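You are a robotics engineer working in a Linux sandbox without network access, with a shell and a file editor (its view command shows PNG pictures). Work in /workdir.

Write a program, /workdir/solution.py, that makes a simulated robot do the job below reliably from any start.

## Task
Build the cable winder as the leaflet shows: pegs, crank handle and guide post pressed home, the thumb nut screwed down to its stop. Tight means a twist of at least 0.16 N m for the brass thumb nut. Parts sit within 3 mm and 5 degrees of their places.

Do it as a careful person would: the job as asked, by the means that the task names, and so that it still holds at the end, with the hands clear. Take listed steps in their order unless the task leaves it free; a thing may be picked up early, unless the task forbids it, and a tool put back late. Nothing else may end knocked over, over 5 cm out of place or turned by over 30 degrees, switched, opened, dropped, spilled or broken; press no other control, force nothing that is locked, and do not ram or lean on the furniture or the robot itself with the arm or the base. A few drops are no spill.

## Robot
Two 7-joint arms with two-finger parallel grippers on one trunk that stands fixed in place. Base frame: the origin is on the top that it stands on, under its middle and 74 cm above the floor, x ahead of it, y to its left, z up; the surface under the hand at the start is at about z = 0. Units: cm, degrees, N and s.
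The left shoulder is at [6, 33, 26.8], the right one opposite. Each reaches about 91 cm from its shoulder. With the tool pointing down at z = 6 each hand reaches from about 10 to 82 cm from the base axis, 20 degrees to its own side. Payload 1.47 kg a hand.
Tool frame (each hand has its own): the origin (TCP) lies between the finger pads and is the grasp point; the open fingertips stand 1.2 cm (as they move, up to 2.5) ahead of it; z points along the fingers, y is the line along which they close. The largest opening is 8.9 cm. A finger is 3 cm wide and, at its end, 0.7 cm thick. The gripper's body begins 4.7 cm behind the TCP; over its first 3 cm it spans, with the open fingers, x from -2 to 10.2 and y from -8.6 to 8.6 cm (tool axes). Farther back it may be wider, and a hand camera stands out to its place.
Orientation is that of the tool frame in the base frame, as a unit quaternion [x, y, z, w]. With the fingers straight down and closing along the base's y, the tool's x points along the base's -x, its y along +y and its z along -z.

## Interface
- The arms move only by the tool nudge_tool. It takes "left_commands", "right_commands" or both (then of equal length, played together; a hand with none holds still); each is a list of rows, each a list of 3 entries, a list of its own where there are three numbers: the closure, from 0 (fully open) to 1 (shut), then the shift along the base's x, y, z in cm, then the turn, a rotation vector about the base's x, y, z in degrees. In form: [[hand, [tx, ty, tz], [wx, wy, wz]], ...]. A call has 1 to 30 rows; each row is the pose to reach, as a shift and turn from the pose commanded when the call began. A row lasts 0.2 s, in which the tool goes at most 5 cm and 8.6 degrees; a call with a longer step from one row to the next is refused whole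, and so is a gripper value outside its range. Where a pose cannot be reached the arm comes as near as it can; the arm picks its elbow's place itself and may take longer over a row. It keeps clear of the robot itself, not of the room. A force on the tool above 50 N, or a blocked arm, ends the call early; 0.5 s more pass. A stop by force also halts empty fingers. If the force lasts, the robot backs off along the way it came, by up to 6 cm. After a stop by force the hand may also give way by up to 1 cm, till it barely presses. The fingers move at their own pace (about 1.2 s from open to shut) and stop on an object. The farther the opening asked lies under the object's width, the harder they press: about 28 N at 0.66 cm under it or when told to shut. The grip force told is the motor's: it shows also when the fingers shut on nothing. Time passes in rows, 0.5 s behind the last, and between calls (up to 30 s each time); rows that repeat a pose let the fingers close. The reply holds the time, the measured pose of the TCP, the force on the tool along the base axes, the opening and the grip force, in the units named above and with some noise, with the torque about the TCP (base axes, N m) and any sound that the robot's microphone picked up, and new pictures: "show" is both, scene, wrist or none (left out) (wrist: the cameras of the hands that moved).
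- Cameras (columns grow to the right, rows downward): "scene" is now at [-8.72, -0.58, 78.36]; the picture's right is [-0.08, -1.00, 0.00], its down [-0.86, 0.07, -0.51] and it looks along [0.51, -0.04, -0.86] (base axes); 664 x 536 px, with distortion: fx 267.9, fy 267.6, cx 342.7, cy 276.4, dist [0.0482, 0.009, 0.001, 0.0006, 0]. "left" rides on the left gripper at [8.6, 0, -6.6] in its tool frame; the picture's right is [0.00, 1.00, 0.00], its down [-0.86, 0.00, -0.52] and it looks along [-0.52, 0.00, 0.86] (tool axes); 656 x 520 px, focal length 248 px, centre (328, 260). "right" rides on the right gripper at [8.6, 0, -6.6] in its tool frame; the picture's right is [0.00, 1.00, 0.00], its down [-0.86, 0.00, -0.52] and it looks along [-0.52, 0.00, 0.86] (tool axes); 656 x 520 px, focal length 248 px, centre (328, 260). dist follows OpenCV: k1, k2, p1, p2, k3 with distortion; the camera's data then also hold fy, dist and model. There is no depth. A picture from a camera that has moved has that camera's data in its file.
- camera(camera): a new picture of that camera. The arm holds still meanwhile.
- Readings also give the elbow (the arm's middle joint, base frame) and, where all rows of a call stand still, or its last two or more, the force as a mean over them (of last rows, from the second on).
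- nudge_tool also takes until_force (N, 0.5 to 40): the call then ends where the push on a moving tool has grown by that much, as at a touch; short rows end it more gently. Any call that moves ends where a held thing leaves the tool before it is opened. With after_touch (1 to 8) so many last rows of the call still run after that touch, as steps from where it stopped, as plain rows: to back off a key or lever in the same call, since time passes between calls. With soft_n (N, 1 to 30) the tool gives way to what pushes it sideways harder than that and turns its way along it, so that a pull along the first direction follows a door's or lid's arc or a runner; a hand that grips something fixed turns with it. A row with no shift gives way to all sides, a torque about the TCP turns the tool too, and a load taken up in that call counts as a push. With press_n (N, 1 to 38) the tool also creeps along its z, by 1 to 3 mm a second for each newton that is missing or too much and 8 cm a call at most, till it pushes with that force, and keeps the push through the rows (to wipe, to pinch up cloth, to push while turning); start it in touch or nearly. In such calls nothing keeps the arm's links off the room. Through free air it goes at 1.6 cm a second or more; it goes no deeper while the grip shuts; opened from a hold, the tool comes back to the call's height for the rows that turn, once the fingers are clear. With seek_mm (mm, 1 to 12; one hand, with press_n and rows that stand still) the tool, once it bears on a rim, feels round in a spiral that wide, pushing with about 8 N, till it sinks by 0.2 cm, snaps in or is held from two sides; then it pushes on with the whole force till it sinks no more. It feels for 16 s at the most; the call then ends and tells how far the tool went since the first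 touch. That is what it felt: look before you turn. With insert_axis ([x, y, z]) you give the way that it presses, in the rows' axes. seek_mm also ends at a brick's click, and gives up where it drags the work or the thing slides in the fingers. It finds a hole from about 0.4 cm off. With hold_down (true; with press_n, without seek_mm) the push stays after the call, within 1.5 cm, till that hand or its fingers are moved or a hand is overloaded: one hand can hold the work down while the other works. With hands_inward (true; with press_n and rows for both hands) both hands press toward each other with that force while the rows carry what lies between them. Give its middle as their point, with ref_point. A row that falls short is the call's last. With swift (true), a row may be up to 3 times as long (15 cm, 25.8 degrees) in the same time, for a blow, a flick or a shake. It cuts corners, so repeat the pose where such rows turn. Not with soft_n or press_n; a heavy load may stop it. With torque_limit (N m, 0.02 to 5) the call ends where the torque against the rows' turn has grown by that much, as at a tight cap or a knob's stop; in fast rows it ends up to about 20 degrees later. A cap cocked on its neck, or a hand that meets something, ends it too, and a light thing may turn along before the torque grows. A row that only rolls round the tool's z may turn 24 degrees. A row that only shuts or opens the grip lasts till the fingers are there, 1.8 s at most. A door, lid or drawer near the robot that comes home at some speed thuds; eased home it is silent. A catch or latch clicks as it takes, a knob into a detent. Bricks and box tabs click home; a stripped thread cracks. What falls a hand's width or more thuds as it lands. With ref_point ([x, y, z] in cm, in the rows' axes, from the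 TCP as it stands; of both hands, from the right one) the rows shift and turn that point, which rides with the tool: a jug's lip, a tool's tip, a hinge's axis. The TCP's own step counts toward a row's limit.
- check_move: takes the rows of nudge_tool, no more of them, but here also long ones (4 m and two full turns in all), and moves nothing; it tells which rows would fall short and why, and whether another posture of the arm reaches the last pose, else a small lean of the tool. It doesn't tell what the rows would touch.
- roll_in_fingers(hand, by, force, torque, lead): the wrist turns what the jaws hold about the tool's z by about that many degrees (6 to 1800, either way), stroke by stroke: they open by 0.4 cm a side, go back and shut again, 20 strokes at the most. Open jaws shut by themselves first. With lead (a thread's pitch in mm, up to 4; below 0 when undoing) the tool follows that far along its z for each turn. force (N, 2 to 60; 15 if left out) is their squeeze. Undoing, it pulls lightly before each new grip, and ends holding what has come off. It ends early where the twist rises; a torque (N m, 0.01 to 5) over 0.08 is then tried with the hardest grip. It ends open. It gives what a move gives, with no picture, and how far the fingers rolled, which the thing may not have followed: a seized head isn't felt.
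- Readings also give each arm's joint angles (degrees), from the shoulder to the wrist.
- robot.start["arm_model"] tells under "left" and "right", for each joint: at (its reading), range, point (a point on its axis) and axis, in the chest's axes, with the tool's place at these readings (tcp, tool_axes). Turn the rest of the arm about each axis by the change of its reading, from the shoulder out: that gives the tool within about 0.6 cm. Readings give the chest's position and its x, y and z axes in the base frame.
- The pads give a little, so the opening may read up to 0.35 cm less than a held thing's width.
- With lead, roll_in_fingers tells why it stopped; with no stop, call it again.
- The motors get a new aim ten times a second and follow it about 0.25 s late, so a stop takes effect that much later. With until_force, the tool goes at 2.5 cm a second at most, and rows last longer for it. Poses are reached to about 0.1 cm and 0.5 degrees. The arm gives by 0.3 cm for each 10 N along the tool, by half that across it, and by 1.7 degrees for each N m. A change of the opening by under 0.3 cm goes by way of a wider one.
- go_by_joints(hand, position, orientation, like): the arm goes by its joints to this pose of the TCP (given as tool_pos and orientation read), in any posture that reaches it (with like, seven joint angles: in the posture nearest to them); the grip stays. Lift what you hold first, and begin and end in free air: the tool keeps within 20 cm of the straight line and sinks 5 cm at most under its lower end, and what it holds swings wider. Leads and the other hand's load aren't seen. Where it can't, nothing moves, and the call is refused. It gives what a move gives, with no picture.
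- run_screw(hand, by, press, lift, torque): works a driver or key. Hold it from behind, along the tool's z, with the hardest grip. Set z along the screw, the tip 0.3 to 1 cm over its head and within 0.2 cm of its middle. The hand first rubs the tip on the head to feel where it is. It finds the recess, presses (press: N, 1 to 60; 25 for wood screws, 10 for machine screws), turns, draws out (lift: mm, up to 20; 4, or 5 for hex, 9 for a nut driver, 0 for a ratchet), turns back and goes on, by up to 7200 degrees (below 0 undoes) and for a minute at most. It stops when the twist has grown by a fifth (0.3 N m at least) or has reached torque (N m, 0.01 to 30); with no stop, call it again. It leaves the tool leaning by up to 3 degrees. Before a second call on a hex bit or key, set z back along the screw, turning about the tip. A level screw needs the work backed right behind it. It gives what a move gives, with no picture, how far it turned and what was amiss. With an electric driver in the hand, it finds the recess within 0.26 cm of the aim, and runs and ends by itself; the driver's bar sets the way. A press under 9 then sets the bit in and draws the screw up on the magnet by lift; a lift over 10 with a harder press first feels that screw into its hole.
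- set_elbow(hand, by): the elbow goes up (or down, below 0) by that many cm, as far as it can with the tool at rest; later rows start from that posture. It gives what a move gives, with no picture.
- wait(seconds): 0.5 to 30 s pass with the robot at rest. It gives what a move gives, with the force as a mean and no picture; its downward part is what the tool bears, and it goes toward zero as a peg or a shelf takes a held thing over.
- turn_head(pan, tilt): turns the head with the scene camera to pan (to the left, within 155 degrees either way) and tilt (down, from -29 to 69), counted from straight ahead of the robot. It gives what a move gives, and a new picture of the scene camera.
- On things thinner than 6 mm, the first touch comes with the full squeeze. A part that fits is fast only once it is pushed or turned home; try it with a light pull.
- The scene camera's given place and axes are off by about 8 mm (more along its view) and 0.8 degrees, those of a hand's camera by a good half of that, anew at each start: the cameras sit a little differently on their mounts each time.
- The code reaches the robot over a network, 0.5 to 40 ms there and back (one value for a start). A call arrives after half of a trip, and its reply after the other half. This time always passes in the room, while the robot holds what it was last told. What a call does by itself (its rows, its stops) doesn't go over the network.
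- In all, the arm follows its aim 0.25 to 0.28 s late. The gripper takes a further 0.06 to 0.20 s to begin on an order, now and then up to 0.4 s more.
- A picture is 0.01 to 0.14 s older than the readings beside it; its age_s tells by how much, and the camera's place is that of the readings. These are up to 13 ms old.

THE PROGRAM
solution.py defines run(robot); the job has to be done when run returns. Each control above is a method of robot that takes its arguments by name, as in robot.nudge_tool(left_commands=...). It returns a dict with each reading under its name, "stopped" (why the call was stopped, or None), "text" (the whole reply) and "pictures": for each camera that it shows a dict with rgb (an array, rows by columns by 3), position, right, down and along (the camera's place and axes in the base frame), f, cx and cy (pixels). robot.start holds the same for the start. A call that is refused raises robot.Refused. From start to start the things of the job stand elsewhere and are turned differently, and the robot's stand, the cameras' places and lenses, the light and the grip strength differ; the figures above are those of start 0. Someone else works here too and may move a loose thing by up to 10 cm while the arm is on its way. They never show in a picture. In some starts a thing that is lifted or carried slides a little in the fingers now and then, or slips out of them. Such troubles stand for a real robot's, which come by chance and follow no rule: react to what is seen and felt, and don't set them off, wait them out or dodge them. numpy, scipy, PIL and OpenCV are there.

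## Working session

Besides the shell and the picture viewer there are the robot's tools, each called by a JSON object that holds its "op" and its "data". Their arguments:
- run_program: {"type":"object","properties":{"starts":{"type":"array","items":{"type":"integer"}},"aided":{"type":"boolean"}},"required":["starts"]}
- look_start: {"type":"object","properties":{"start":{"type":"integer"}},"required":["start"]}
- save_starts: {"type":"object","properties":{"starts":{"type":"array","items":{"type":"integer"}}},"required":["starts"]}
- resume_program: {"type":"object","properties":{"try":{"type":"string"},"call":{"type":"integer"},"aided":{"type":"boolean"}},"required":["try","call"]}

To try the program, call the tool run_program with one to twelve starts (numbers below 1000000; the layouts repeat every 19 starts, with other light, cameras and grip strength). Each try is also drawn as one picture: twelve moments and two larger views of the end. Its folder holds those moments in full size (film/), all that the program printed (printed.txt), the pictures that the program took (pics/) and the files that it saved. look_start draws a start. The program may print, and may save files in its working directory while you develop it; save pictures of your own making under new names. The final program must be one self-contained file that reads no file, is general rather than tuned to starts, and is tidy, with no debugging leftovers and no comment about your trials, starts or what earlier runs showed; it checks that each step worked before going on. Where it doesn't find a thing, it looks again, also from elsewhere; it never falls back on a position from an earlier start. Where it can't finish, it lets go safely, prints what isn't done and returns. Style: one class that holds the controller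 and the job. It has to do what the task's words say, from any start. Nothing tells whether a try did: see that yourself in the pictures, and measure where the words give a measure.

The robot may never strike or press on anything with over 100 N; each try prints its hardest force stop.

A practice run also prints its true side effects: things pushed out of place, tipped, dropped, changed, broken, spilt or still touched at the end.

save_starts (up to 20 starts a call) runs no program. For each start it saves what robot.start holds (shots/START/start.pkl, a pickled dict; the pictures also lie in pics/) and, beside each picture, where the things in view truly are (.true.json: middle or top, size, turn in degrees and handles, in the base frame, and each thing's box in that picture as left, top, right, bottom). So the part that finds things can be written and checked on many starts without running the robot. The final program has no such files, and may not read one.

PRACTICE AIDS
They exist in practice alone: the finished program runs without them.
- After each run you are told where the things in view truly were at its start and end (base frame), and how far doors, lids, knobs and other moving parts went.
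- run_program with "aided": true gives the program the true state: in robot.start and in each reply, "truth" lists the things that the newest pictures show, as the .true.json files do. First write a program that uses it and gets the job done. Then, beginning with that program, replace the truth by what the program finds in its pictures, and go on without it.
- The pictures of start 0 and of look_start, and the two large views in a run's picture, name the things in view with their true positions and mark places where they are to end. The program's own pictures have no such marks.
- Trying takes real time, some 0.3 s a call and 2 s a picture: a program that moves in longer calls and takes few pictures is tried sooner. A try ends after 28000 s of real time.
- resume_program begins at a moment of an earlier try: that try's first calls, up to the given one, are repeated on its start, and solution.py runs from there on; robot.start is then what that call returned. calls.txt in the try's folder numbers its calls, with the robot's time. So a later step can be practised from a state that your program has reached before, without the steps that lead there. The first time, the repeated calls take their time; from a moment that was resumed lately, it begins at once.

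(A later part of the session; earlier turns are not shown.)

```bash
cd /workdir && sed -n 1,360p src/p4_job.py
```

```text
from p3_plan import *


# ---------------------------------------------------------------------------- the controller and the job

# Two rounds of looks for each hand: x, distance from the foot toward its own side, the camera's swing and its tilt.
STATIONS = [[(24, 10, -130, 25), (38, 0, -50, 15), (40, 18, 20, 20), (28, 26, 110, 10)],
            [(30, 3, 130, 20), (44, 14, -110, 15), (32, 30, -60, 28), (24, 14, 30, 25)]]
SPINS = range(0, 360, 15)
# Offsets (x, y, turn) from the measured place, for one try after another at an insertion.
SEARCH = [(0, 0, 0), (0, 0, 0), (.12, 0, 2), (-.12, 0, -2), (0, .12, 4), (0, -.12, -4)]
NUT_TORQUE = .22


class CableWinder:
    """Drives the robot and builds the winder.  Any trouble raises RuntimeError, and leads to a fresh survey."""

    def __init__(self, robot):
        self.robot, self.reply = robot, dict(robot.start)
        self.closure = {hand: 0. for hand in SIDE}
        self.parked = set()
        self.correction = {hand: np.zeros(6) for hand in SIDE}
        self.calibrated = False
        self.lost = True               # whether the winder has to be sought with the head's camera
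        self.drawn = False             # whether the foot has been drawn out
        self.started = False           # whether any part has been gripped yet
        self.foot = self.spool = None  # the foot, and the pose of what turns on its axle
        self.done = []                 # the seats that are filled
        self.loose = []                # the block and the parts on the table
        self.clutter = np.zeros(AREA.shape[:2])
        self.hand = self.hold = None   # the hand that holds a part, and that part's pose in its tool frame
        self.grasp = None              # that pose when the part was gripped, or when it last slid
        self.doubted = set()           # the kinds of things whose places were doubted in this step
        self.tried = []                # the lines of sight of the ways that were taken in this step

    # ------------------------------------------------------------------------ moving

    def pose(self, hand):
        return np.array(self.reply[hand + "_tool_pos"]), Rotation.from_quat(self.reply[hand + "_orientation"]).as_matrix()

    def rows(self, hand, poses):
        start, start_rot = self.pose(hand)
        rows, twist = [], np.zeros(3)
        for pos, rot in poses:
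            short = turn_between(start_rot, rot)
            twist = short + 360 * unit(short) * round((twist - short) @ unit(short) / 360)
            rows.append([self.closure[hand], (pos - start).tolist(), twist.tolist()])
        return {hand + "_commands": rows}

    def nudge(self, hand, poses, **options):
        """One call of rows.  Returns False if it ended at the touch that was asked for."""
        self.reply = self.robot.nudge_tool(**self.rows(hand, poses), **options)
        stopped = self.reply["stopped"]
        if stopped and "as much as was asked" not in stopped:
            raise RuntimeError(f"the {hand} hand was {stopped}")
        return not stopped

    def move(self, hand, poses, pace=4., **options):
        """Go through some poses, at a pace in cm for each row.  Returns False if a touch ended the move."""
        steps = subdivide([self.pose(hand), *poses], pace, 6.5)
        for first in range(0, len(steps), 20):
            part = steps[first:first + 20]
            if not self.nudge(hand, part, **options):
                return False
            if np.linalg.norm(self.pose(hand)[0] - part[-1][0]) > 1:
                raise RuntimeError(f"the {hand} hand fell short")
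        return True

    def lower(self, hand, pose, heights):
        """Come down toward a pose in stages, taking out part of the sideways error at each.  Returns False at a touch."""
        for height in heights:
            pos, rot = self.pose(hand)
            aim = pose[0] + height * UP
            aim[:2] -= .45 * (aim - pos)[:2] * (np.linalg.norm((aim - pos)[:2]) < .25)
            if not self.move(hand, [(aim, pose[1] if height > .6 else rot)], 1.5, until_force=6):
                return False
        return True

    def held_by(self, hand):
        return self.hold if hand == self.hand else None

    def lift(self, hand):
        """Rise clear of the table's things, or as far as the arm can."""
        self.nudge(hand, subdivide([self.pose(hand), aloft(self.pose(hand), self.held_by(hand))], 1.5, 6.5))

    def way(self, hand, pose, hold=None):
        """The poses that lead a lifted hand round to the place above a pose."""
        start, end = aloft(self.pose(hand), self.held_by(hand)), aloft(pose, hold or self.held_by(hand))
        return [staged(start), *arc(hand, staged(start), staged(end)), end]

    def can_reach(self, hand, pose, hold=None):
        """Whether a hand gets to a pose, and far enough above it for a part that it will hold there."""
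        self.make_room(hand)
        poses = self.way(hand, pose, hold)
        return "every row is in reach" in self.robot.check_move(**self.rows(hand, [*poses, raised(poses[-1], 1), pose]))["text"]

    def travel(self, hand, pose):
        self.make_room(hand)
        self.parked.discard(hand)
        self.move(hand, self.way(hand, pose), 3. if self.hand == hand else 4.)
        if self.reply[hand + "_elbow"][2] < 35:
            self.reply = self.robot.set_elbow(hand=hand, by=30)

    def park(self, hand):
        if hand not in self.parked:
            self.move(hand, self.way(hand, (np.array([30, 56 * SIDE[hand], 30]), attitude(44 * SIDE[hand]))))
            self.parked.add(hand)

    def make_room(self, hand):
        self.park(other_hand(hand))

    def set_opening(self, hand, opening, wait=True):
        """Ask for an opening: at once, or along with the next move."""
        self.closure[hand] = float(np.clip(1 - opening / 8.9, 0, 1))
        if wait:
            self.nudge(hand, [self.pose(hand)] * 3)

    # ------------------------------------------------------------------------ looking

    def look(self, hand):
        self.nudge(hand, [self.pose(hand)], show="wrist")
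        return mounted(make_view(self.reply, hand), self.correction[hand])

    def past_held(self, view):
        """A view in which nothing is sought behind the part that its own hand holds."""
        if view.hand != self.hand:
            return view
        points = surface(self.hold)
        return Record(**{**vars(view), "boxes": np.concatenate([view.boxes, [[points.min(0), points.max(0)]]])})

    def seated(self, seat, frames=None):
        """A part at its seat; the post's is on the foot and all others are on the spool."""
        frame = (frames or (self.foot, self.spool))[seat.kind != "post"]
        return body(seat.kind, frame.pos + frame.rot @ [seat.x, seat.y, seat.z], frame.rot)

    def winder(self, frames=None):
        return [frames[0] if frames else self.foot] + [self.seated(seat, frames) for seat in self.done]

    def in_hand(self):
        return [carried(self.hold, self.pose(self.hand))] if self.hand else []

    def fit_winder(self, views, frames, play=.3, reaches=(5, 3, 2, 1.5)):
        """The foot's and the spool's poses that suit the pictures best near given ones, and the share of edges found."""
        def moved(x):
            foot = shifted(frames[0], np.insert(x[:3], 2, 0))
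            return foot, body("spool", foot.pos + [x[3], x[4], 0], turn(x[5] * UP) @ frames[1].rot)

        result = fit(lambda x: list(product(views, self.winder(moved(x)))), [play, play, 2, .05, .05, 4], reaches,
                     lambda x: self.winder(moved(x)) + self.in_hand())
        shares, counts = (values[::len(self.done) + 1] for values in (result.shares, result.counts))
        return Record(frames=moved(result.x), share=result.share, foot_share=shares @ counts / max(counts.sum(), 1))

    def track_winder(self, view):
        result = self.fit_winder([view], (self.foot, self.spool), reaches=(8, 5, 3, 2, 1.5))
        if result.share < .5:
            raise RuntimeError("the winder isn't where it was")
        self.foot, self.spool = result.frames

    def find_winder(self, views):
        """Find the winder where it was, or else anywhere on the table.  Returns whether it is found."""
        def best(guesses):
            return max((self.fit_winder(views, frames, .5, (6, 4, 2, 1.5)) for frames in guesses), key=lambda result: result.share)

        result = best([(self.foot, self.spool)])
        discs = [seat for seat in self.done if seat.kind in DISCS]
        rough = rough_flat(views, "foot", discs[-1:]) if result.share < .65 else None
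        if rough:
            foot = best([(foot, foot) for foot in (rough, turned(rough, 180 * UP))]).frames[0]
            angles = range(0, [1, 90, 360][len(discs)], 15)
            result = max(result, best([(foot, shifted(foot, [0, 0, 0, angle])) for angle in angles]), key=lambda result: result.share)
        self.foot, self.spool = result.frames
        return max(result.share, result.foot_share) > .55

    def over_seat(self, views, seat, height):
        """The part that the pictures show at a seat, near some height, with the share of its edges found."""
        part = shifted(self.seated(seat), [0, 0, height - seat.z, 0])
        others = [self.seated(other) for other in self.done if other != seat] + [self.foot] + self.in_hand()
        result = fit(lambda x: list(product(views, [shifted(part, x)])), [.04, .04, .3, 1], (4, 3, 2, 1.5), lambda x: others)
        return Record(**vars(shifted(part, result.x)), share=result.share)

    def is_seated(self, views, seat):
        part = self.over_seat(views, seat, seat.z)
        return part.share > .55 and abs(part.pos[2] - seat.z) < .3

    def track_hold(self, view, spread=(.02, .1, .3, .5, 1.5, 3)):
        """Measure how the held part sits between the fingers; it may have slid down, or even tipped."""
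        def attempt(depth, tip):
            start = slid(self.grasp, down, np.array([0, 0, depth, 0, tip, 0]))
            result = fit(lambda x: [(view, carried(slid(start, down, x), pose))], spread, (6, 4, 2, 1.5), lambda x: self.winder())
            return np.average([result.share, .6], weights=[result.counts[0], 15]), slid(start, down, result.x)

        self.check_grip()
        pose = self.pose(self.hand)
        down = -pose[1][2]
        share, self.hold = attempt(0, 0)
        for doubt, tips in ((.65, [0]), (.42, [-20, -10, 10, 20])):
            if share < doubt:
                better, hold = max((attempt(*start) for start in product((-.5, 0, .5, 1, 1.5), tips)), key=lambda result: result[0])
                if better > max(share + .15, .5):
                    share, self.hold, self.grasp = better, hold, hold
        if share < .3:
            raise RuntimeError(f"the {self.hold.kind} isn't seen between the fingers")

    def is_holding(self):
        return self.reply[self.hand + "_grip_width"] > self.hold.width - .55 and self.reply[self.hand + "_grip_force"] > 5

    def check_grip(self):
        if not self.is_holding():
            raise RuntimeError(f"the {self.hold.kind} isn't in the fingers")

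    # ------------------------------------------------------------------------ surveying

    def spot_foot(self):
        """Find the foot roughly with the head's camera, moving the arms and the head if need be."""
        foot = None if self.foot else rough_flat([prepared(make_view(self.robot.start, "scene"))], "foot")
        for pan in (0, -40, 40):
            if foot is None:
                for hand in SIDE:
                    self.park(hand)
                self.reply = self.robot.turn_head(pan=pan, tilt=60)
                foot = rough_flat([prepared(make_view(self.reply, "scene"))], "foot")
        if foot is None:
            raise RuntimeError("the winder's foot isn't seen")
        self.foot = self.spool = foot

    def look_round(self, stations):
        """Pictures of the table from both hands."""
        views = []
        for hand in sorted(SIDE, key=lambda hand: hand in self.parked):
            if hand != self.hand:
                self.set_opening(hand, .6, wait=False)
            for x, away, swing, tilt in stations:
                pos = np.array([x, SIDE[hand] * max(SIDE[hand] * self.foot.pos[1] + away, -10), 23])
                pose = pos, attitude(bearing(pos - SHOULDER[hand]) + SIDE[hand] * swing, tilt)
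                if self.can_reach(hand, pose):
                    self.travel(hand, pose)
                    views.append(self.past_held(self.look(hand)))
        return [prepared(view) for view in views]

    def calibrate(self, views):
        """Learn how the hand cameras sit on their mounts, from the foot, the block and the discs."""
        flats = [flat for flat in (rough_flat(views, kind) for kind in FACE) if flat]
        if len(flats) < 2:
            raise RuntimeError("too little of the kit is seen")
        for _ in range(2):
            self.correction, flats = fit_mounts(views, flats)
            views = [mounted(view, self.correction[view.hand]) for view in views]
            flats = [turned_to_holes(views, flat) for flat in flats]
        self.calibrated = True
        return views

    def next_seats(self):
        """The empty seats of the leaflet's next step."""
        empty = [seat for seat in SEATS if seat not in self.done]
        return [seat for seat in empty if seat.kind == empty[0].kind]

    def missing(self):
        """The kinds of the parts that are neither mounted, held nor known to be on the table."""
        kinds = [seat.kind for seat in SEATS if seat not in self.done]
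        for thing in self.loose + self.in_hand():
            if thing.kind in kinds:
                kinds.remove(thing.kind)
        return kinds

    def take_stock(self, views):
        """Bring the winder, the loose parts and the clutter up to date with some pictures."""
        self.done += [seat for seat in self.next_seats() if not self.hand and self.is_seated(views, seat)]
        before, self.loose = [thing for thing in self.loose if thing.kind in SMALL], []
        for kind in ["block"] + [kind for kind in DISCS if kind in self.missing()]:
            self.loose += find_flat(views, kind, self.winder())
        for part in before:
            part = refined(views, part, self.winder() + self.loose)
            if part.kind in self.missing() and is_there(views, part, self.winder() + self.loose):
                self.loose.append(part)
        for seat in self.next_seats():
            if seat.kind in self.missing() and self.started:
                heights = np.arange(seat.z + .4, seat.entry + .4, .4)
                part = max((self.over_seat(views, seat, height) for height in heights), key=lambda part: part.share)
                self.loose += [part] * bool(part.share > .65)
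        self.loose += find_small(views, self.missing(), self.winder() + self.loose)
        self.clutter = clutter_heights(views, self.winder() + self.loose)

    def survey(self):
        """Find the winder and all parts; what the first round of looks misses is sought from other places."""
        if self.lost:
            self.spot_foot()
        views = []
        for stations in STATIONS:
            views += self.look_round(stations)
            if not self.calibrated:
                views = self.calibrate(views)
            self.lost = not self.find_winder(views)
            if not self.lost:
                self.take_stock(views)
                if not self.missing():
                    return
        if self.lost:
            raise RuntimeError("the winder isn't seen")

    # ------------------------------------------------------------------------ planning

    def obstacles(self, but=None):
        """Points of the known things, and points on top of the unknown ones."""
        solid = [surface(thing) for thing in self.winder() + self.loose if thing is not but]
        guessed = (AREA + self.clutter[..., None] * UP)[::2, ::2][self.clutter[::2, ::2] > 0]
        return np.concatenate(solid + [robot_points(self.reply["head pan, tilt"][0])]), guessed

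    def goal(self, seat, height=None):
        """A part over its seat, by default at the height where the hand is done with it."""
        goal = self.seated(seat)
        if seat.kind not in PINS:
            goal.pos[:2] = self.foot.pos[:2]
        goal.pos[2] = RELEASE.get(seat.kind, seat.z) if height is None else height
        return goal

    def repeats(self, way):
        """How often a way like this one has been taken in vain."""
        return sum(np.linalg.norm(sight_line(way) - line) < 5 for line in self.tried)

    def mountings(self, hold, seats, spins=SPINS):
        """The ways to bring a held part to one of some seats."""
        if hold.spare or not can_stand(hold) or (hold.kind == "nut" and hold.rot[2, 2] > -.99):
            return []
        ways, obstacles = [], self.obstacles()
        for seat in seats:
            for way in postures(hold, self.goal(seat), spins, 1, *obstacles):
                entering = self.goal(seat, seat.entry + 1)
                pos, rot = tool_pose(hold, entering, way.spin)
                unseen = hidden(entering.pos + np.outer([0, .5, 1, 2], UP), pos + rot @ CAMERA, self.winder())
                way.seat, way.cost = seat, way.cost + 3 * unseen.sum() + self.repeats(way)
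                ways.append(way)
        return ways

    def is_reachable(self, way):
        if way.reachable is None:
            way.reachable = self.can_reach(way.hand, way.pose, way.hold)
        return way.reachable

    def cheapest(self, ways):
        """The cheapest of some ways that is in reach, or None."""
        return next(filter(self.is_reachable, sorted(ways, key=lambda way: way.cost)[:50]), None)

    def picks(self, part, holds, margin):
        """The ways to take up a part by some holds."""
        obstacles, spins = self.obstacles(but=part), SPINS if is_upright(part) or is_upright(flipped(part)) else [0]
        ways = [way for hold in holds for way in postures(hold, part, spins, margin, *obstacles)]
        for way in ways:
            way.cost += way.hold.cost + 4 * is_obstructed(way, obstacles[0]) + 2 * self.repeats(way) + .5 * (way.hand in self.parked)
        return ways

    def choose_pick(self, seats):
        """The best way to take up a part for some seats by a usual hold, best of all one that needs no second grip; or None."""
        picks, mountings = [], {}
        for part in self.loose:
            for number, hold in enumerate(holds_for(part) if part.kind == seats[0].kind else []):
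                key = is_lying(part), number
                if key not in mountings:
                    mountings[key] = self.mountings(hold, seats)
                picks += [(pick, mountings[key]) for pick in self.picks(part, [hold], 1.8)]
        regrip = 10 + min((put.cost for puts in mountings.values() for put in puts), default=0)
```

```bash
cd /workdir && sed -n 360,710p src/p4_job.py
```

```text
        regrip = 10 + min((put.cost for puts in mountings.values() for put in puts), default=0)
        plans = [(pick.cost + regrip + 8 * (not can_stand(pick.hold)), pick, pick) for pick, _ in picks]
        plans += [(pick.cost + put.cost + turning_cost(pick, put), pick, put)
                  for pick, puts in picks for put in puts if put.hand == pick.hand]
        for cost, pick, put in sorted(plans, key=lambda plan: plan[0]):
            if cost < np.inf and False not in (pick.reachable, put.reachable) and self.is_reachable(pick) and self.is_reachable(put):
                return pick
        return None

    def choose_rescue(self, kind):
        """A way to take up a part that lies awkwardly, or else a small part that hems it in."""
        wanted = [part for part in self.loose if part.kind == kind]
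        near = [thing for thing in self.loose if thing.kind != kind
                and any(np.linalg.norm(centre(thing) - centre(part)) < 9 for part in wanted)]
        for parts in (wanted, near):
            way = self.cheapest([way for part in parts if part.kind in SMALL for way in self.picks(part, spare_holds(part), .8)])
            if way:
                return way
        raise RuntimeError(f"no {kind} is found within reach")

    def choose_mounting(self, seats):
        """The best way to bring the held part to one of some seats, or None."""
        kind, swing = self.hold.kind, polar(self.hand, self.pose(self.hand))[3]
        ways = [way for way in self.mountings(self.hold, seats, SPINS[::6] if kind in DISCS else SPINS) if way.hand == self.hand]
        for way in ways:
            way.cost += 2 * (kind == "yellow" and way.spin != 0) + abs(polar(way.hand, way.pose)[3] - swing) / 200
        return self.cheapest(ways)

    def choose_rest(self):
        """A way to put the held part on a free spot: upright, or else lying ready for the slanting grip."""
        kind, hand, obstacles = self.hold.kind, self.hand, self.obstacles()
        room = CELL * distance_transform_edt(~(around(self.winder() + self.loose, 0) | (self.clutter > 0)))
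        merit = np.minimum(room - RADIUS[kind], 5) - .12 * np.linalg.norm(AREA - [32, self.foot.pos[1] / 3, 0], axis=-1)
        while merit.max() > -3:
            spot = AREA[np.unravel_index(merit.argmax(), merit.shape)]
            merit[np.linalg.norm(AREA - spot, axis=-1) < 6] = -9
            plans = []
            for place in (resting(self.hold, spot, yaw) for yaw in SPINS):
                holds = [self.hold, holds_for(place)[0]] if is_lying(place) else [self.hold]
                plans += product(*[postures(hold, place, [0], 1.8, *obstacles) for hold in holds])
            for plan in sorted(plans, key=lambda plan: sum(way.cost for way in plan)):
                if all(way.hand == hand and way.cost < 3 for way in plan) and all(map(self.is_reachable, plan)):
                    return plan[0]
        raise RuntimeError(f"there is no free spot for the {kind}")

    # ------------------------------------------------------------------------ taking up and setting down

    def track_part(self, view, part, close=False):
        """A loose part as a picture shows it; from close by, it may turn out to be the other way round."""
        others = [thing for thing in self.winder() + self.loose if thing is not part]
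        found = refined([view], part, others, reaches=(7, 4, 2, 1.5))
        if close and can_be_flipped(part):
            other_way = refined([view], flipped(found), others)
            found = other_way if other_way.share > found.share + .03 else found
        if found.share < .3:
            raise RuntimeError(f"the {part.kind} isn't where it was")
        part.pos, part.rot = found.pos, found.rot

    def check_neighbours(self, view, part):
        """Raise if something that could have come near a part has left its place."""
        known = self.winder() + self.loose
        for thing in [self.foot] + self.loose:
            if thing is not part and np.linalg.norm(thing.pos - part.pos) < 22 and thing.kind not in self.doubted:
                found = refined([self.past_held(view)], thing, [other for other in known if other is not thing])
                if found.count > 40 and found.share < .35:
                    self.doubted.add(thing.kind)
                    raise RuntimeError(f"the {thing.kind} isn't where it was")

    def grip(self, hand, hold, part):
        """Close the fingers on a part that rests between them, and measure how it sits."""
        self.set_opening(hand, hold.width - .85)
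        pos, rot = self.pose(hand)
        self.hand, self.started = hand, True
        axes = hold.rot if part.kind in SMALL else rot.T @ part.rot
        middle = (centre(part) - pos) @ rot * [1, 0, 1]
        self.hold = Record(**{**vars(hold), "pos": middle - axes[:, 2] * LENGTH[part.kind] / 2, "rot": axes})
        self.check_grip()
        self.loose = [thing for thing in self.loose if thing is not part]
        self.hold.width, self.grasp = self.reply[hand + "_grip_width"], self.hold
        self.track_hold(self.look(hand), (.1, .15, .015, .5, 1, 2))
        self.grasp = self.hold

    def let_go(self, margin):
        hand, width = self.hand, self.hold.width
        self.hand = self.hold = None
        self.set_opening(hand, width + margin)

    def come_down(self, way, heights):
        if not self.lower(way.hand, tool_pose(way.hold, way.place, way.spin), heights):
            raise RuntimeError(f"the {way.hand} hand touched something on its way down")

    def pick(self, way):
        """Grip a part where it is, unless the close look shows that it lies the other way round."""
        hand, hold, part = way.hand, way.hold, way.place
        direction = part.rot[:, 2].copy()
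        self.tried.append(sight_line(way))
        self.set_opening(hand, way.opening, wait=False)
        self.travel(hand, way.pose)
        view = self.look(hand)
        self.track_part(view, part)
        self.check_neighbours(view, part)
        above = surface(part)[:, 2].max() + 1.3 + fingertip(hold.width) - way.pose[0][2]
        self.come_down(way, [above])
        self.track_part(self.look(hand), part, close=True)
        if part.rot[:, 2] @ direction < 0:
            return self.lift(hand)
        self.come_down(way, [above - .5, .7, 0])
        self.grip(hand, hold, part)

    def set_down(self):
        """Put the held part on the table, to be gripped anew."""
        hand, way = self.hand, self.choose_rest()
        self.travel(hand, way.pose)
        view = self.look(hand)
        self.track_hold(view)
        self.check_neighbours(view, way.place)
        way.hold = self.hold
        lowest = min(0, clearances(tool_pose(self.hold, way.place), self.hold.width).min())
        self.come_down(way, [2 - lowest, .7 - lowest])
        self.land(1.2)
        self.loose.append(way.place)

    def land(self, depth):
        """Lower the held part till it touches, let go of it and lift the hand."""
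        hand = self.hand
        self.move(hand, [raised(self.pose(hand), -depth)], depth / 12, until_force=2)
        self.let_go(1.8)
        self.lift(hand)

    def draw_out(self, base):
        """Draw the foot by its axle a little away from an arm's base, which leaves no room at the post's hole."""
        taken = around(self.loose, 1) | (self.clutter > 0)
        away = DRAW * unit((self.goal(SEATS[-1]).pos - base) * [1, 1, 0])
        shift = min((turn(angle * UP) @ away for angle in (0, -25, 25, -50, 50)),
                    key=lambda shift: np.sum(taken & footprint(shifted(self.foot, [*shift, 0]))))
        obstacles = self.obstacles(but=self.foot)
        way = self.cheapest([way for tilt in TILTS
                             for way in postures(standing_hold("foot", 5.5, tilt), self.foot, SPINS, 1.8, *obstacles)])
        if way is None:
            raise RuntimeError("the axle is out of reach")
        self.set_opening(way.hand, way.opening, wait=False)
        self.travel(way.hand, way.pose)
        self.track_winder(self.look(way.hand))
        way.place = self.foot
        self.come_down(way, [7.5, .7, 0])
        self.set_opening(way.hand, 0)
        self.drawn, (pos, rot) = True, self.pose(way.hand)
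        self.move(way.hand, [(pos + shift, rot)], .3)
        self.set_opening(way.hand, way.opening)
        self.foot = self.spool = shifted(self.foot, [*(self.pose(way.hand)[0] - pos)[:2], 0, 0])
        self.lift(way.hand)
        self.survey()

    # ------------------------------------------------------------------------ mounting

    def depth(self, seat):
        """How far the held part has gone onto the axle or into its hole."""
        return seat.entry - self.in_hand()[0].pos[2]

    def has_entered(self, seat):
        part = self.in_hand()[0]
        return np.linalg.norm((part.pos - self.goal(seat).pos)[:2]) < .3 and .3 < self.depth(seat) < seat.entry - seat.z + .3

    def sink(self, seat, depth, pace, force):
        """Lower the held part to a depth.  Returns False if it met a force on the way."""
        return depth <= self.depth(seat) or self.move(
            self.hand, [raised(self.pose(self.hand), self.depth(seat) - depth)], pace, until_force=force)

    def press(self, rows, **options):
        self.reply = self.robot.nudge_tool(**self.rows(self.hand, [self.pose(self.hand)] * rows), insert_axis=[0, 0, -1], **options)
        self.check_grip()

    def press_home(self, seat):
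        """Press a pin into its hole.  Returns whether it snapped in."""
        self.sink(seat, 1.4, .12, 5)
        for force in (13, 20):
            snapped = "snap" in str(self.reply.get("heard"))
            self.press(8, press_n=force)
            if snapped or "snap" in str(self.reply.get("heard")):
                return True
            if self.depth(seat) < .3:
                return False
        return self.depth(seat) > seat.entry - seat.z - .15

    def slide_on(self, seat):
        """Let a part down the axle, feeling round where it catches.  Returns whether it came far enough."""
        full = seat.entry - self.goal(seat).pos[2]
        stages = [(min(full, 1.7), .15), (full - 1.3, .5), (full + .3 * (seat.kind != "ring"), .15)]
        for tries_left in (2, 1, 0):
            all(self.sink(seat, depth, pace, 4) for depth, pace in stages)
            if self.depth(seat) > full - (.8 if seat.kind == "ring" else .25):
                return True
            if tries_left:
                self.press(2, press_n=4, seek_mm=3)
        return False

    def tighten(self):
        """Screw the nut down until the twist shows that it has met its stop."""
        hand, width = self.hand, self.hold.width
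        pos, rot = self.pose(hand)
        centred = np.append(self.foot.pos[:2], RELEASE["nut"] + GRIP_HEIGHTS["nut"][0] + fingertip(width)), attitude(heading_of(rot))
        self.hand = self.hold = None
        if np.linalg.norm(centred[0] - pos) > .25 or rot[2, 2] > -.999:
            self.set_opening(hand, width + 1)
            self.move(hand, [centred])
        for _ in range(4):
            self.reply = self.robot.roll_in_fingers(hand=hand, by=1080, force=15, torque=NUT_TORQUE, lead=1.25)
            self.closure[hand] = 1 - self.reply[hand + "_grip_width"] / 8.9
            if self.reply["stopped"]:
                break
        tight = "rose to the torque" in str(self.reply["stopped"])
        self.move(hand, arc(hand, self.pose(hand), centred))
        if not tight:
            raise RuntimeError("the nut didn't come tight")

    def insert(self, seat):
        return self.press_home(seat) if seat.kind in PINS else self.slide_on(seat)

    def turn_crank(self):
        """With the handle still in the fingers, set the discs square to the foot as the leaflet shows them."""
        def spool_yaw():
            return bearing(self.in_hand()[0].pos - self.foot.pos) + 45

        for _ in range(3):
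            pos, rot = self.pose(self.hand)
            angle = wrap(bearing(self.foot.rot[:, 0]) - spool_yaw(), 90)
            back = turn(np.clip(angle, -10, 10) * UP)
            if abs(angle) > 1.5:
                self.move(self.hand, [(self.foot.pos + back @ (pos - self.foot.pos), back @ rot)], .2, until_force=6)
        self.spool.rot = turn(spool_yaw() * UP)

    def complete(self, seat):
        """Leave an inserted part as it has to be, and look whether it sits there."""
        hand = self.hand
        if seat.kind in DISCS:
            yaw, home = bearing(self.in_hand()[0].rot[:, 0]), bearing(self.foot.rot[:, 0])
            self.spool = body("spool", self.foot.pos, turn((home + wrap(yaw - home, 90) if seat.kind == "blue" else yaw) * UP))
        if seat.kind == "handle":
            self.turn_crank()
        if seat.kind == "nut":
            self.tighten()
        else:
            self.let_go(1)
        self.lift(hand)
        view = self.look(hand)
        self.done.append(seat)
        result = self.fit_winder([view], (self.foot, self.spool), reaches=(8, 5, 3, 2, 1.5))
        self.foot, self.spool = result.frames
        if result.share < .5 or not self.is_seated([view], seat):
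            raise RuntimeError(f"the {self.done.pop().kind} isn't seen at its seat")
        print(f"The {seat.kind} is mounted.")

    def mount(self, way):
        hand, seat = self.hand, way.seat

        def aim(offset=(0, 0, 0)):
            goal = shifted(self.goal(seat, seat.entry), np.insert(offset, 2, 0))
            return tool_pose(self.hold, goal, way.spin)

        def align():
            view = self.look(hand)
            self.track_hold(view)
            self.track_winder(view)

        self.tried.append(sight_line(way))
        self.travel(hand, way.pose)
        align()
        for offset in SEARCH:
            self.lower(hand, aim(), [1.6, 1])
            align()
            if self.lower(hand, aim(offset), [.7, .45, .3, .18]) and self.insert(seat):
                return self.complete(seat)
            self.move(hand, [raised(self.pose(hand), max(self.depth(seat), -.5) + 1.6)], .5)
        self.lift(hand)
        self.set_down()
        raise RuntimeError(f"the {seat.kind} didn't go in")

    # ------------------------------------------------------------------------ the job

    def step(self):
        """Bring the next part to its seat, or at least nearer to it."""
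        seats = self.next_seats()
        for base in SHOULDER.values():
            cramped = np.linalg.norm((self.goal(SEATS[-1]).pos - base)[:2]) < CRAMPED
            if cramped and not (self.drawn or self.hand) and len(self.done) < 2:
                self.draw_out(base)
        if not self.hand:
            self.pick(self.choose_pick(seats) or self.choose_rescue(seats[0].kind))
        if self.hand:
            for seat in filter(self.has_entered, seats):
                if self.insert(seat):
                    return self.complete(seat)
            self.lift(self.hand)
            way = self.choose_mounting(seats)
            if way:
                self.mount(way)
            else:
                self.set_down()

    def recover(self):
        """Notice if the held part is gone, and lift the hands clear."""
        if self.hand and not self.is_holding():
            self.hand = self.hold = None
        for hand in SIDE:
            if hand not in self.parked:
                if hand != self.hand:
                    free = self.reply[hand + "_grip_width"] + (1 if self.reply[hand + "_grip_force"] > 5 else 0)
                    self.set_opening(hand, max(free, 8.9 * (1 - self.closure[hand])))
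                self.lift(hand)

    def build(self):
        surveyed, tries = False, 0
        while len(self.done) < len(SEATS) and tries < 12:
            count = len(self.done)
            try:
                if not surveyed:
                    self.recover()
                    self.survey()
                    surveyed = True
                if len(self.done) < len(SEATS):
                    self.step()
            except (RuntimeError, self.robot.Refused) as trouble:
                print(f"Trouble: {trouble}.")
                surveyed = False
            tries += 1
            if len(self.done) > count:
                tries, self.doubted, self.tried = 0, set(), []

    def finish(self):
        """Put down what is still held, take the hands away, and tell what is left undone."""
        for action in (self.recover, lambda: self.hand and self.set_down(), lambda: self.hand and self.land(CLEAR + 1),
                       lambda: self.park("left"), lambda: self.park("right")):
            try:
                action()
            except (RuntimeError, self.robot.Refused) as trouble:
                print(f"Trouble: {trouble}.")
        undone = [seat.kind for seat in SEATS if seat not in self.done]
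        print("Not done: " + ", ".join(undone) if undone else "The cable winder is built.")


def run(robot):
    job = CableWinder(robot)
    job.build()
    job.finish()
```

```bash
cd /workdir && cat src/trace.txt src/drop.txt src/replay.py src/rl.py sumr.sh ed.py t17.py; nproc; free -g
```

```text
# ---- development tracing
import pickle as _pk, time as _tm, traceback as _tb
np.set_printoptions(precision=2, suppress=True, linewidth=200)
class _Rec:
    def __init__(s, robot, save=True):
        s._r=robot; s.start=robot.start; s.Refused=robot.Refused; s.n=0
        s._f=open('log.pkl','wb') if save else None; s._dump('start',{},robot.start)
    def _dump(s,name,k,r):
        if s._f:
            r=dict(r)
            if r.get('pictures'): r['pictures']={h:{**p,'rgb':cv2.imencode('.png',p['rgb'])[1]} for h,p in r['pictures'].items()}
            _pk.dump((name,k,r),s._f); s._f.flush()
    def __getattr__(s,name):
        f=getattr(s._r,name)
        def g(**k):
            s.n+=1
            try: r=f(**k)
            except s.Refused as e:
                s._dump('refused',k,{'text':str(e)}); print(s.n,'REFUSED',name,e); raise
            s._dump(name,k,r)
            if name=='check_move':
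                if 'every row' not in r['text']: print('  ',s.n,'check',list(k)[0][:5],r['text'][:110].replace('\n',' '))
                return r
            if name=='camera': return r
            h=k.get('hand') or ('left' if 'left_commands' in k else 'right')
            o={a:b for a,b in k.items() if 'commands' not in a and a not in('hand','insert_axis')}
            print('  ',s.n,'t%.0f'%r['clock'],name[:5],h[0],len(k.get(h+'_commands',[])),r[h+'_tool_pos'],'F',r[h+'_wrist_force'],'w',r[h+'_grip_width'],r[h+'_grip_force'],'e%.0f'%r[h+'_elbow'][2],*[f'{a}={b}' for a,b in o.items()],(r['stopped'] or '')[:70],r.get('heard') or '')
            return r
        return g
_fits=[]
_fit=fit
def fit(*a,**k):
    r=_fit(*a,**k); _fits.append(r); del _fits[:-40]; return r
def _tip(h): return h.rot[:,2]
def _trace(name,before=None,after=None):
    f=getattr(CableWinder,name)
    def g(s,*a,**k):
        if before: print(name.upper(),before(s,*a))
        del _fits[:]
        try: r=f(s,*a,**k)
        except RuntimeError:
            if after: print('  *',name,'failed',['%.2f/%d'%(x.share,x.counts.sum()) for x in _fits[-14:]])
            raise
        if after: print('  *',name,after(s,r,*a),['%.2f/%d'%(x.share,x.counts.sum()) for x in _fits[-1:]])
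        return r
    setattr(CableWinder,name,g)
def _way(s,w): return '%s %s at %s tilt %.0f swing %.0f cost %.1f'%(w.hand,w.hold.kind,w.place.pos,np.degrees(np.arcsin(w.pose[1][2,0])),polar(w.hand,w.pose)[3],w.cost)
_trace('pick',_way); _trace('mount',_way)
for _n in ('survey','draw_out','set_down','recover','tighten','finish'):
    if hasattr(CableWinder,_n): _trace(_n,lambda s,*a:'')
_NAMES={'ring':'ring','blue':'blue disc','yellow':'yellow disc','peg':'winding peg','nut':'thumb nut','handle':'crank handle','post':'guide post'}
def _true(s):
    part=s.in_hand()[0]; c=centre(part); T=[t for t in s.reply.get('truth') or [] if _NAMES[part.kind] in t['name']]
    if not T: return ''
    t=min(T,key=lambda t:np.linalg.norm(t['centre']-c)); pos,rot=s.pose(s.hand)
    return 'TRUE %s tilt %s/%.0f err %s'%((t['centre']-pos)@rot,t['tilt'],np.degrees(np.arccos(part.rot[2,2])),(c-t['centre'])@rot)
_trace('track_hold',after=lambda s,r,*a:'%s %s %s first %.2f best %.2f %s'%(s.hold.kind,s.hold.pos,s.hold.rot[:,2],_fits[0].share,max(f.share for f in _fits),_true(s)))
_trace('track_part',after=lambda s,r,v,p:'%s %s'%(p.pos,['%.2f'%x.share for x in _fits]))
_trace('track_winder',after=lambda s,r,*a:'%s %.1f spool %s %.1f'%(s.foot.pos[:2],bearing(s.foot.rot[:,0]),s.spool.pos[:2]-s.foot.pos[:2],bearing(s.spool.rot[:,0])))
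_trace('is_seated',after=lambda s,r,v,seat:(seat.kind,bool(r),_fits[-1].x if _fits else None))
_trace('complete',after=lambda s,r,*a:'%s %.1f spool %.1f'%(s.foot.pos[:2],bearing(s.foot.rot[:,0]),bearing(s.spool.rot[:,0])))
_trace('take_stock',after=lambda s,r,*a:'missing %s; '%s.missing()+' '.join('%s%s'%(t.kind,t.pos) for t in s.loose))
_run=run
def run(robot):
    t0=_tm.process_time(); rec=_Rec(robot)
    try: _run(rec)
    except Exception: print('CRASH',_tb.format_exc())
    print('cpu %.0f'%(_tm.process_time()-t0)); print(' '*1700)
# ---- recovery test: lets go of some parts on their way, unknown to the job
import random as _rnd
_travel=CableWinder.travel
_drops={}
_P={'ring':.6,'blue':.4,'peg':.3,'yellow':.4,'nut':.7,'handle':.5,'post':.5}
def _dropping(s,hand,pose):
    key=len(s.done)
    if s.hand==hand and s.is_holding() and key not in _drops:
        _drops[key]=1
        if _rnd.random()<_P[s.hold.kind]:
            s.make_room(hand); s.parked.discard(hand)
            steps=subdivide([s.pose(hand),*s.way(hand,pose)],3,6.5); n=_rnd.randrange(len(steps))+1
            if n>4: s.move(hand,steps[:n-4],3.01)
            part=steps[max(0,n-4):n+2]; rows=s.rows(hand,part)
            for r in rows[hand+'_commands'][-5:]: r[0]=1-(s.hold.width+.7)/8.9
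            s.reply=s.robot.nudge_tool(**rows); c=s.closure[hand]
            s.set_opening(hand,s.hold.width+.7); s.set_opening(hand,8.9*(1-c)); at=s.pose(hand)[0]
            s.robot.wait(seconds=2); s.reply=s.robot.nudge_tool(**s.rows(hand,[s.pose(hand)]),show='both')
            print('DROPPED',s.hold.kind,'at',at,[(np.array(t['centre']),t['tilt']) for t in s.reply.get('truth') or [] if _NAMES[s.hold.kind] in t['name']])
            raise RuntimeError('test drop')
    return _travel(s,hand,pose)
CableWinder.travel=_dropping
import sys; sys.path.insert(0,'/workdir/src')
import pickle,glob,cv2,numpy as np
def load(run,start='*'):
    f=open(sorted(glob.glob(f'/workdir/runs/{int(run):03d}_start{start}/log.pkl'))[0],'rb'); L=[]
    while True:
        try: L.append(pickle.load(f))
        except Exception: break
    return L
def decoded(r):
    r=dict(r)
    if r.get('pictures'): r['pictures']={h:{**p,'rgb':cv2.imdecode(p['rgb'],1)} for h,p in r['pictures'].items()}
    return r
class End(BaseException): pass
class Replay:
    class Refused(Exception): pass
    def __init__(s,L,stop=None): s.L=L; s.n=0; s.start=decoded(L[0][2]); s.stop=stop or len(L)-1
    def __getattr__(s,name):
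        def g(**k):
            if s.n>=s.stop: raise End()
            s.n+=1; n,k0,r=s.L[s.n]
            if n=='refused': raise s.Refused(r['text'])
            if n!=name or set(k)!=set(k0): print('MISMATCH',s.n,name,list(k),n,list(k0)); raise End()
            return decoded(r)
        return g
def module(run,start='*'):
    import types
    m=types.ModuleType('m'); path=sorted(glob.glob(f'/workdir/runs/{int(run):03d}_start{start}/solution.py'))[0]
    exec(compile(open(path).read().split('# ---- development tracing')[0],path,'exec'),m.__dict__); return m
def state(run,start,call):
    """the job object of a try as it stood when call+1 was about to be made"""
    m=module(run,start); L=load(run,start); j=m.CableWinder(Replay(L,call))
    try: j.build()
    except End: pass
    return m,j,L
import pickle, numpy as np, glob
from scipy.spatial.transform import Rotation as Rot
def load(run,start='*'):
    f=open(glob.glob(f'/workdir/runs/{int(run):03d}_start{start}/log.pkl')[0],'rb'); L=[]
    while True:
        try: L.append(pickle.load(f))
        except Exception: break
    return L
import cv2
def sheet(ims,path,cols=3,scale=1):
    ims=[cv2.resize(im,None,fx=scale,fy=scale,interpolation=cv2.INTER_CUBIC if scale>1 else cv2.INTER_AREA) if scale!=1 else im for im in ims]
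    h=max(i.shape[0] for i in ims); w=max(i.shape[1] for i in ims)
    W=np.zeros((h*((len(ims)+cols-1)//cols),w*cols,3),np.uint8)
    for i,im in enumerate(ims): W[h*(i//cols):h*(i//cols)+im.shape[0],w*(i%cols):w*(i%cols)+im.shape[1]]=im
    cv2.imwrite(path,W[:,:,::-1])
def pic(L,i,h=None):
    P=L[i][2]['pictures']; return P[h] if h else list(P.values())[0]
def overlay(V,view,things,half=None,at=None,zoom=4,others=()):
    im=(255*(view.rgb/255.)**0.75).astype(np.uint8)
    if at is None:
        t=things[0]; h=max(z for r,z in V.PROFILE.get(t.kind,[(0,1)]))
        at=V.project(view,(t.pos+t.rot[:,2]*h/2)[None])[0]
    if half is None:
        s=V.visible_edges(view,things[0])[1]
        if len(s): at=(s.min(0)+s.max(0))/2; half=int(np.max(s.max(0)-s.min(0))/2+12)
        else: half=50
    N=480; z=N/(2*half)
    M=np.array([[z,0,N/2-z*at[0]],[0,z,N/2-z*at[1]]])
    out=cv2.warpAffine(im,M,(N,N),flags=cv2.INTER_CUBIC)
    for t in things:
        for s in V.visible_edges(view,t,others)[1]:
            q=M@[s[0],s[1],1]; cv2.circle(out,(int(q[0]*16),int(q[1]*16)),20,(255,0,255) if t.kind not in('handle',) else (0,255,0),-1,cv2.LINE_AA,4)
    return out
#!/bin/bash
# short account of tries: sumr.sh RUN
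for d in $(ls -d /workdir/runs/$1_start* | sort -t t -k3 -n); do echo "== $(basename $d) $(tail -1 $d/calls.txt)"; grep "^Trouble\|^DROPPED\|^Not done\|^The cable\|CRASH\|Error\|^SET_DOWN\|REFUSED\|^cpu" $d/printed.txt | cut -c1-200 | uniq -c; echo "   seeks $(grep -c seek_mm $d/printed.txt), aligns $(grep -c '\* track_winder' $d/printed.txt)"; done
def sub(path,old,new):
    s=open(path).read(); assert s.count(old)==1,(path,old[:60],s.count(old)); open(path,'w').write(s.replace(old,new))
def between(path,a,b,new):
    s=open(path).read(); assert s.count(a)==1,(a,s.count(a)); i=s.index(a); j=s.index(b,i); open(path,'w').write(s[:i]+new+s[j:])
P1,P2,P3,P4=['/workdir/src/%s.py'%n for n in ('p1_vision','p2_find','p3_plan','p4_job')]
import sys,time,pickle; sys.path.insert(0,'/workdir/src')
from p4_job import *
class R:
    Refused=KeyError; start={}
class J(CableWinder):
    def can_reach(s,h,p,hold=None): return True
def tilt(h): return np.degrees(np.arctan2(h.rot[0,2],-h.rot[2,2]))
for s in map(int,sys.argv[1:]):
    j=J(R); j.foot,j.loose,j.clutter,pt=pickle.load(open(f'v/kit{s}.pkl','rb')); j.spool=j.foot; j.reply={'head pan, tilt':pt}
    print('== start',s,'foot',j.foot.pos.round(1),round(bearing(j.foot.rot[:,0])))
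    while len(j.done)<10:
        seats=j.next_seats(); t0=time.time()
        try: pick=j.choose_pick(seats)
        except RuntimeError as e:
            print('   FAIL',e); j.loose.remove([p for p in j.loose if p.kind==seats[0].kind][0]) if 0 else None
            j.done.append(seats[0]); continue
        part=pick.place; j.loose=[p for p in j.loose if p is not part]; j.parked={other_hand(pick.hand)}
        line='%-6s at %5.1f %5.1f %-5s tilt %3.0f swing %4.0f cost %4.1f hc %.1f'%(part.kind,*part.pos[:2],pick.hand,tilt(pick.hold),polar(pick.hand,pick.pose)[3],pick.cost,pick.hold.cost)
        ways=[w for w in j.mountings(pick.hold,seats) if w.hand==pick.hand] if part.rot[2,2]>.5 else []
        ways=sorted(ways,key=lambda w:w.cost+turning_cost(pick,w))
        if ways and ways[0].cost+turning_cost(pick,ways[0])<np.inf:
            w=ways[0]; line+=' -> swing %4.0f cost %4.1f spin %d'%(polar(w.hand,w.pose)[3],w.cost,w.spin-pick.spin); j.done.append(w.seat)
        else:
            allw=[(w.cost+h.cost,w,h) for h in holds_for(body(part.kind,[0,0,0])) for w in j.mountings(h,seats)]
            if allw:
                c,w,h=min(allw,key=lambda a:a[0]); line+=' -> RELAY%s; best mount %s tilt %.0f cost %.1f'%(' (lying)' if part.rot[2,2]<.5 else '',w.hand,tilt(h),c); j.done.append(w.seat)
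            else: line+=' -> NO MOUNT'; j.done.append(seats[0])
        print('  ',line,'%.1fs'%(time.time()-t0))
2
               total        used        free      shared  buff/cache   available
Mem:               3           0           3           0           0           3
Swap:              0           0           0
```

```bash
cd /workdir && ./sumr.sh 025 | cut -c1-170 | head -120; grep -n "^SURVEY\|^DROPPED\|mounted\|take_stock" runs/025_start39/printed.txt | cut -c1-220 | head -50
```

```text
== 025_start38 882 2244.8 s nudge_tool
      1 DROPPED peg at [34.87 -4.93 19.23] [(array([ 30.7, -15.1,   0.7]), 90), (array([ 39. , -16.5,   2.7]), 0), (array([32.9, -5.1,  5.8]), 0), (array([ 19.5, -30.3,  
      1 Trouble: test drop.
     12 Trouble: no peg is found within reach.
      1 Not done: peg, yellow, nut, handle, post
      1 cpu 1746
   seeks 0, aligns 11
== 025_start39 1198 2894.9 s nudge_tool
      1 DROPPED blue at [24.03  3.01 18.85] [(array([24.6, 15.3,  1.6]), 0)]
      1 Trouble: test drop.
      1 DROPPED peg at [25.5   0.25 18.85] [(array([ 14.3, -22.8,   2.7]), 0), (array([ 28.8, -13.1,   2.7]), 0), (array([ 24.2, -33.8,   2.7]), 0)]
      1 Trouble: test drop.
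      1 DROPPED peg at [ 24.09 -22.75  19.04] [(array([ 14.2, -22.7,   2.7]), 0), (array([45.8, -8.4,  0.7]), 90), (array([22.5, -2.5,  5.9]), 0), (array([23.3,  3.5,  5.
      1 Trouble: test drop.
      1 SET_DOWN 
      1 DROPPED peg at [41.86 -3.24 17.52] [(array([25.8,  0.3,  5.9]), 0), (array([46.6, -3.8,  0.7]), 90), (array([22.6, -2.4,  5.9]), 0), (array([23.1,  3.6,  5.9]), 1
      1 Trouble: test drop.
      1 SET_DOWN 
      1 DROPPED nut at [29.06 -1.08 17.49] [(array([39.2, -5.3,  0.7]), 0)]
      1 Trouble: test drop.
      1 Trouble: the right hand was stopped in row 9 (right hand): the held thing left the tool; the commanded pose is now the measured one.
     11 Trouble: no post is found within reach.
      1 Not done: post
      1 cpu 1055
   seeks 1, aligns 18
== 025_start41 389 780.8 s nudge_tool
      1 DROPPED ring at [25.59  1.   17.46] [(array([33.4,  0.4,  0.6]), 0)]
      1 Trouble: test drop.
     11 Trouble: no ring is found within reach.
      1 Not done: ring, blue, peg, peg, peg, peg, yellow, nut, handle, post
      1 cpu 90
   seeks 0, aligns 0
== 025_start42 637 1471.6 s nudge_tool
      1 DROPPED ring at [34.32  2.95 17.44] [(array([47.3,  2.3,  0.6]), 0)]
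      1 Trouble: test drop.
      1 DROPPED peg at [23.94  3.59 19.17] [(array([38.1, -4.3,  0.7]), 90), (array([ 23.2, -36.9,   2.7]), 0), (array([28.5,  3.2,  5.8]), 0), (array([13.1, -8.9,  2.7])
      1 Trouble: test drop.
      3 Trouble: no peg is found within reach.
      1 DROPPED nut at [24.95 -2.11 17.53] [(array([ 23.1, -13.1,   0.7]), 0)]
      1 Trouble: test drop.
      1 The cable winder is built.
      1 cpu 768
   seeks 3, aligns 20
== 025_start44 581 1200.6 s nudge_tool
      1 DROPPED ring at [27.63  0.42 17.45] [(array([29.6, -7.4,  0.6]), 180)]
      1 Trouble: test drop.
      1 DROPPED blue at [26.92 18.23 19.02] [(array([27.1, 24.5,  1.6]), 0)]
      1 Trouble: test drop.
      1 SET_DOWN 
      1 DROPPED yellow at [39.48 17.34 18.59] [(array([40.9, 21.8,  1.3]), 0)]
      1 Trouble: test drop.
      1 DROPPED handle at [40.85 -6.   19.42] [(array([ 47.8, -15.1,   2.7]), 0)]
      1 Trouble: test drop.
      1 DROPPED post at [24.06 -4.86 20.83] [(array([ 24.5, -10.6,   3.6]), 0)]
      1 Trouble: test drop.
      1 The cable winder is built.
      1 cpu 134
   seeks 3, aligns 20
== 025_start45 804 1353.9 s nudge_tool
      1 DROPPED ring at [32.18  3.71 17.41] [(array([38.8,  1. ,  0.6]), 0)]
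      1 Trouble: test drop.
      1 Trouble: the left hand was stopped in row 1 (left hand): the held thing left the tool; the commanded pose is now the measured one.
      1 DROPPED peg at [ 33.96 -20.01  19.17] [(array([20.1,  5.5,  5.9]), 0), (array([  2.3, -11.3,   2.7]), 0), (array([ 33.8, -28.1,   0.7]), 90), (array([20.7, -0.4, 
      1 Trouble: test drop.
      1 Trouble: the left hand was stopped in row 9 (left hand): the held thing left the tool; the commanded pose is now the measured one.
      2 SET_DOWN 
      1 DROPPED yellow at [22.31  2.27 18.54] [(array([29.7,  8.5,  1.3]), 0)]
      1 Trouble: test drop.
      1 The cable winder is built.
      1 cpu 241
   seeks 2, aligns 20
== 025_start46 894 1849.2 s nudge_tool
      1 DROPPED blue at [24.   12.02 19.3 ] [(array([18.6, 20.6,  1.6]), 0)]
      1 Trouble: test drop.
      1 DROPPED peg at [36.58 -7.15 19.02] [(array([38.9,  4.1,  2.7]), 0), (array([ 37.5, -10.1,   0.7]), 90), (array([9.3, 4.4, 2.7]), 0), (array([27. ,  4.8,  5.9]), 0
      1 Trouble: test drop.
      1 DROPPED nut at [24.04  1.79 17.81] [(array([33.5, -9. ,  1.4]), 90)]
      1 Trouble: test drop.
     11 Trouble: no nut is found within reach.
      1 Not done: nut, handle, post
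      1 cpu 341
   seeks 2, aligns 14
== 025_start47 681 1286.5 s nudge_tool
      1 DROPPED ring at [13.48  5.12 17.77] [(array([23.2,  5.8,  0.6]), 0)]
      1 Trouble: test drop.
      1 DROPPED peg at [10.28  4.83 19.12] [(array([19.8,  3.8,  0.7]), 90), (array([16.2,  5.1,  5.9]), 0), (array([ 11.1, -16.7,   2.7]), 0)]
      1 Trouble: test drop.
     12 Trouble: no peg is found within reach.
      1 Not done: peg, yellow, nut, handle, post
      1 cpu 337
   seeks 2, aligns 10
6:SURVEY 
28:  * take_stock missing []; block[ 31.53 -24.46  -0.  ] blue[18.76 15.54 -0.  ] yellow[42.09 17.74  0.  ] ring[34.12  7.36 -0.  ] nut[ 47.44 -11.5   -0.  ] post[ 42.13 -11.6    0.  ] handle[ 45.3  -30.24   0.  ] peg[ 1
65:The ring is mounted.
89:DROPPED blue at [24.03  3.01 18.85] [(array([24.6, 15.3,  1.6]), 0)]
94:SURVEY 
115:  * take_stock missing []; block[ 31.51 -24.44  -0.  ] blue[24.6  15.29 -0.  ] yellow[42.08 17.74  0.  ] nut[ 47.42 -11.51  -0.  ] post[ 42.13 -11.61   0.  ] handle[ 45.27 -30.23   0.  ] peg[ 14.35 -22.77   0.  ] peg
151:The blue is mounted.
174:DROPPED peg at [25.5   0.25 18.85] [(array([ 14.3, -22.8,   2.7]), 0), (array([ 28.8, -13.1,   2.7]), 0), (array([ 24.2, -33.8,   2.7]), 0)]
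179:SURVEY 
203:  * take_stock missing []; block[ 31.51 -24.45  -0.  ] yellow[42.09 17.75  0.  ] nut[ 47.42 -11.5   -0.  ] post[ 42.12 -11.6    0.  ] handle[ 45.29 -30.24   0.  ] peg[ 14.35 -22.81   0.  ] peg[ 24.25 -33.76   0.  ] p
239:The peg is mounted.
282:The peg is mounted.
308:DROPPED peg at [ 24.09 -22.75  19.04] [(array([ 14.2, -22.7,   2.7]), 0), (array([45.8, -8.4,  0.7]), 90), (array([22.5, -2.5,  5.9]), 0), (array([23.3,  3.5,  5.9]), 1)]
313:SURVEY 
335:  * take_stock missing []; block[ 31.49 -24.44  -0.  ] yellow[42.09 17.73  0.  ] nut[ 47.43 -11.51  -0.  ] post[ 42.12 -11.61   0.  ] handle[ 45.27 -30.24   0.  ] peg[ 44.57 -10.7    0.7 ] peg[ 14.19 -22.77   0.  ] [
370:The peg is mounted.
393:DROPPED peg at [41.86 -3.24 17.52] [(array([25.8,  0.3,  5.9]), 0), (array([46.6, -3.8,  0.7]), 90), (array([22.6, -2.4,  5.9]), 0), (array([23.1,  3.6,  5.9]), 1)]
398:SURVEY 
419:  * take_stock missing []; block[ 31.52 -24.45  -0.  ] yellow[42.1  17.74  0.  ] nut[ 47.43 -11.51  -0.  ] post[ 42.13 -11.62   0.  ] handle[ 45.28 -30.23   0.  ] peg[44.68 -5.57  0.7 ] ['0.23/328']
478:The peg is mounted.
515:The yellow is mounted.
539:DROPPED nut at [29.06 -1.08 17.49] [(array([39.2, -5.3,  0.7]), 0)]
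544:SURVEY 
566:  * take_stock missing []; block[ 31.51 -24.42  -0.  ] post[ 42.12 -11.58   0.  ] handle[ 45.27 -30.21   0.  ] nut[39.23 -5.29 -0.  ] ['0.21/252']
605:The nut is mounted.
644:The handle is mounted.
666:SURVEY 
687:  * take_stock missing ['post']; block[ 31.51 -24.44  -0.  ] ['0.28/535']
709:  * take_stock missing ['post']; block[ 31.53 -24.44  -0.  ] ['0.30/1021']
714:SURVEY 
735:  * take_stock missing ['post']; block[ 31.53 -24.44  -0.  ] ['0.26/469']
756:  * take_stock missing ['post']; block[ 31.53 -24.44  -0.  ] ['0.32/1022']
761:SURVEY 
782:  * take_stock missing ['post']; block[ 31.51 -24.44  -0.  ] ['0.22/536']
804:  * take_stock missing ['post']; block[ 31.53 -24.44  -0.  ] ['0.28/1081']
809:SURVEY 
830:  * take_stock missing ['post']; block[ 31.52 -24.45  -0.  ] ['0.28/484']
851:  * take_stock missing ['post']; block[ 31.53 -24.45  -0.  ] ['0.29/1056']
856:SURVEY 
877:  * take_stock missing ['post']; block[ 31.52 -24.44  -0.  ] ['0.28/500']
898:  * take_stock missing ['post']; block[ 31.53 -24.44  -0.  ] ['0.23/1237']
903:SURVEY 
924:  * take_stock missing ['post']; block[ 31.52 -24.45  -0.  ] ['0.25/483']
946:  * take_stock missing ['post']; block[ 31.53 -24.44  -0.  ] ['0.23/1225']
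951:SURVEY 
972:  * take_stock missing ['post']; block[ 31.52 -24.44  -0.  ] ['0.21/522']
994:  * take_stock missing ['post']; block[ 31.53 -24.44  -0.  ] ['0.30/1022']
999:SURVEY 
1020:  * take_stock missing ['post']; block[ 31.5  -24.46  -0.  ] ['0.26/387']
1041:  * take_stock missing ['post']; block[ 31.53 -24.46  -0.  ] ['0.30/1135']
```

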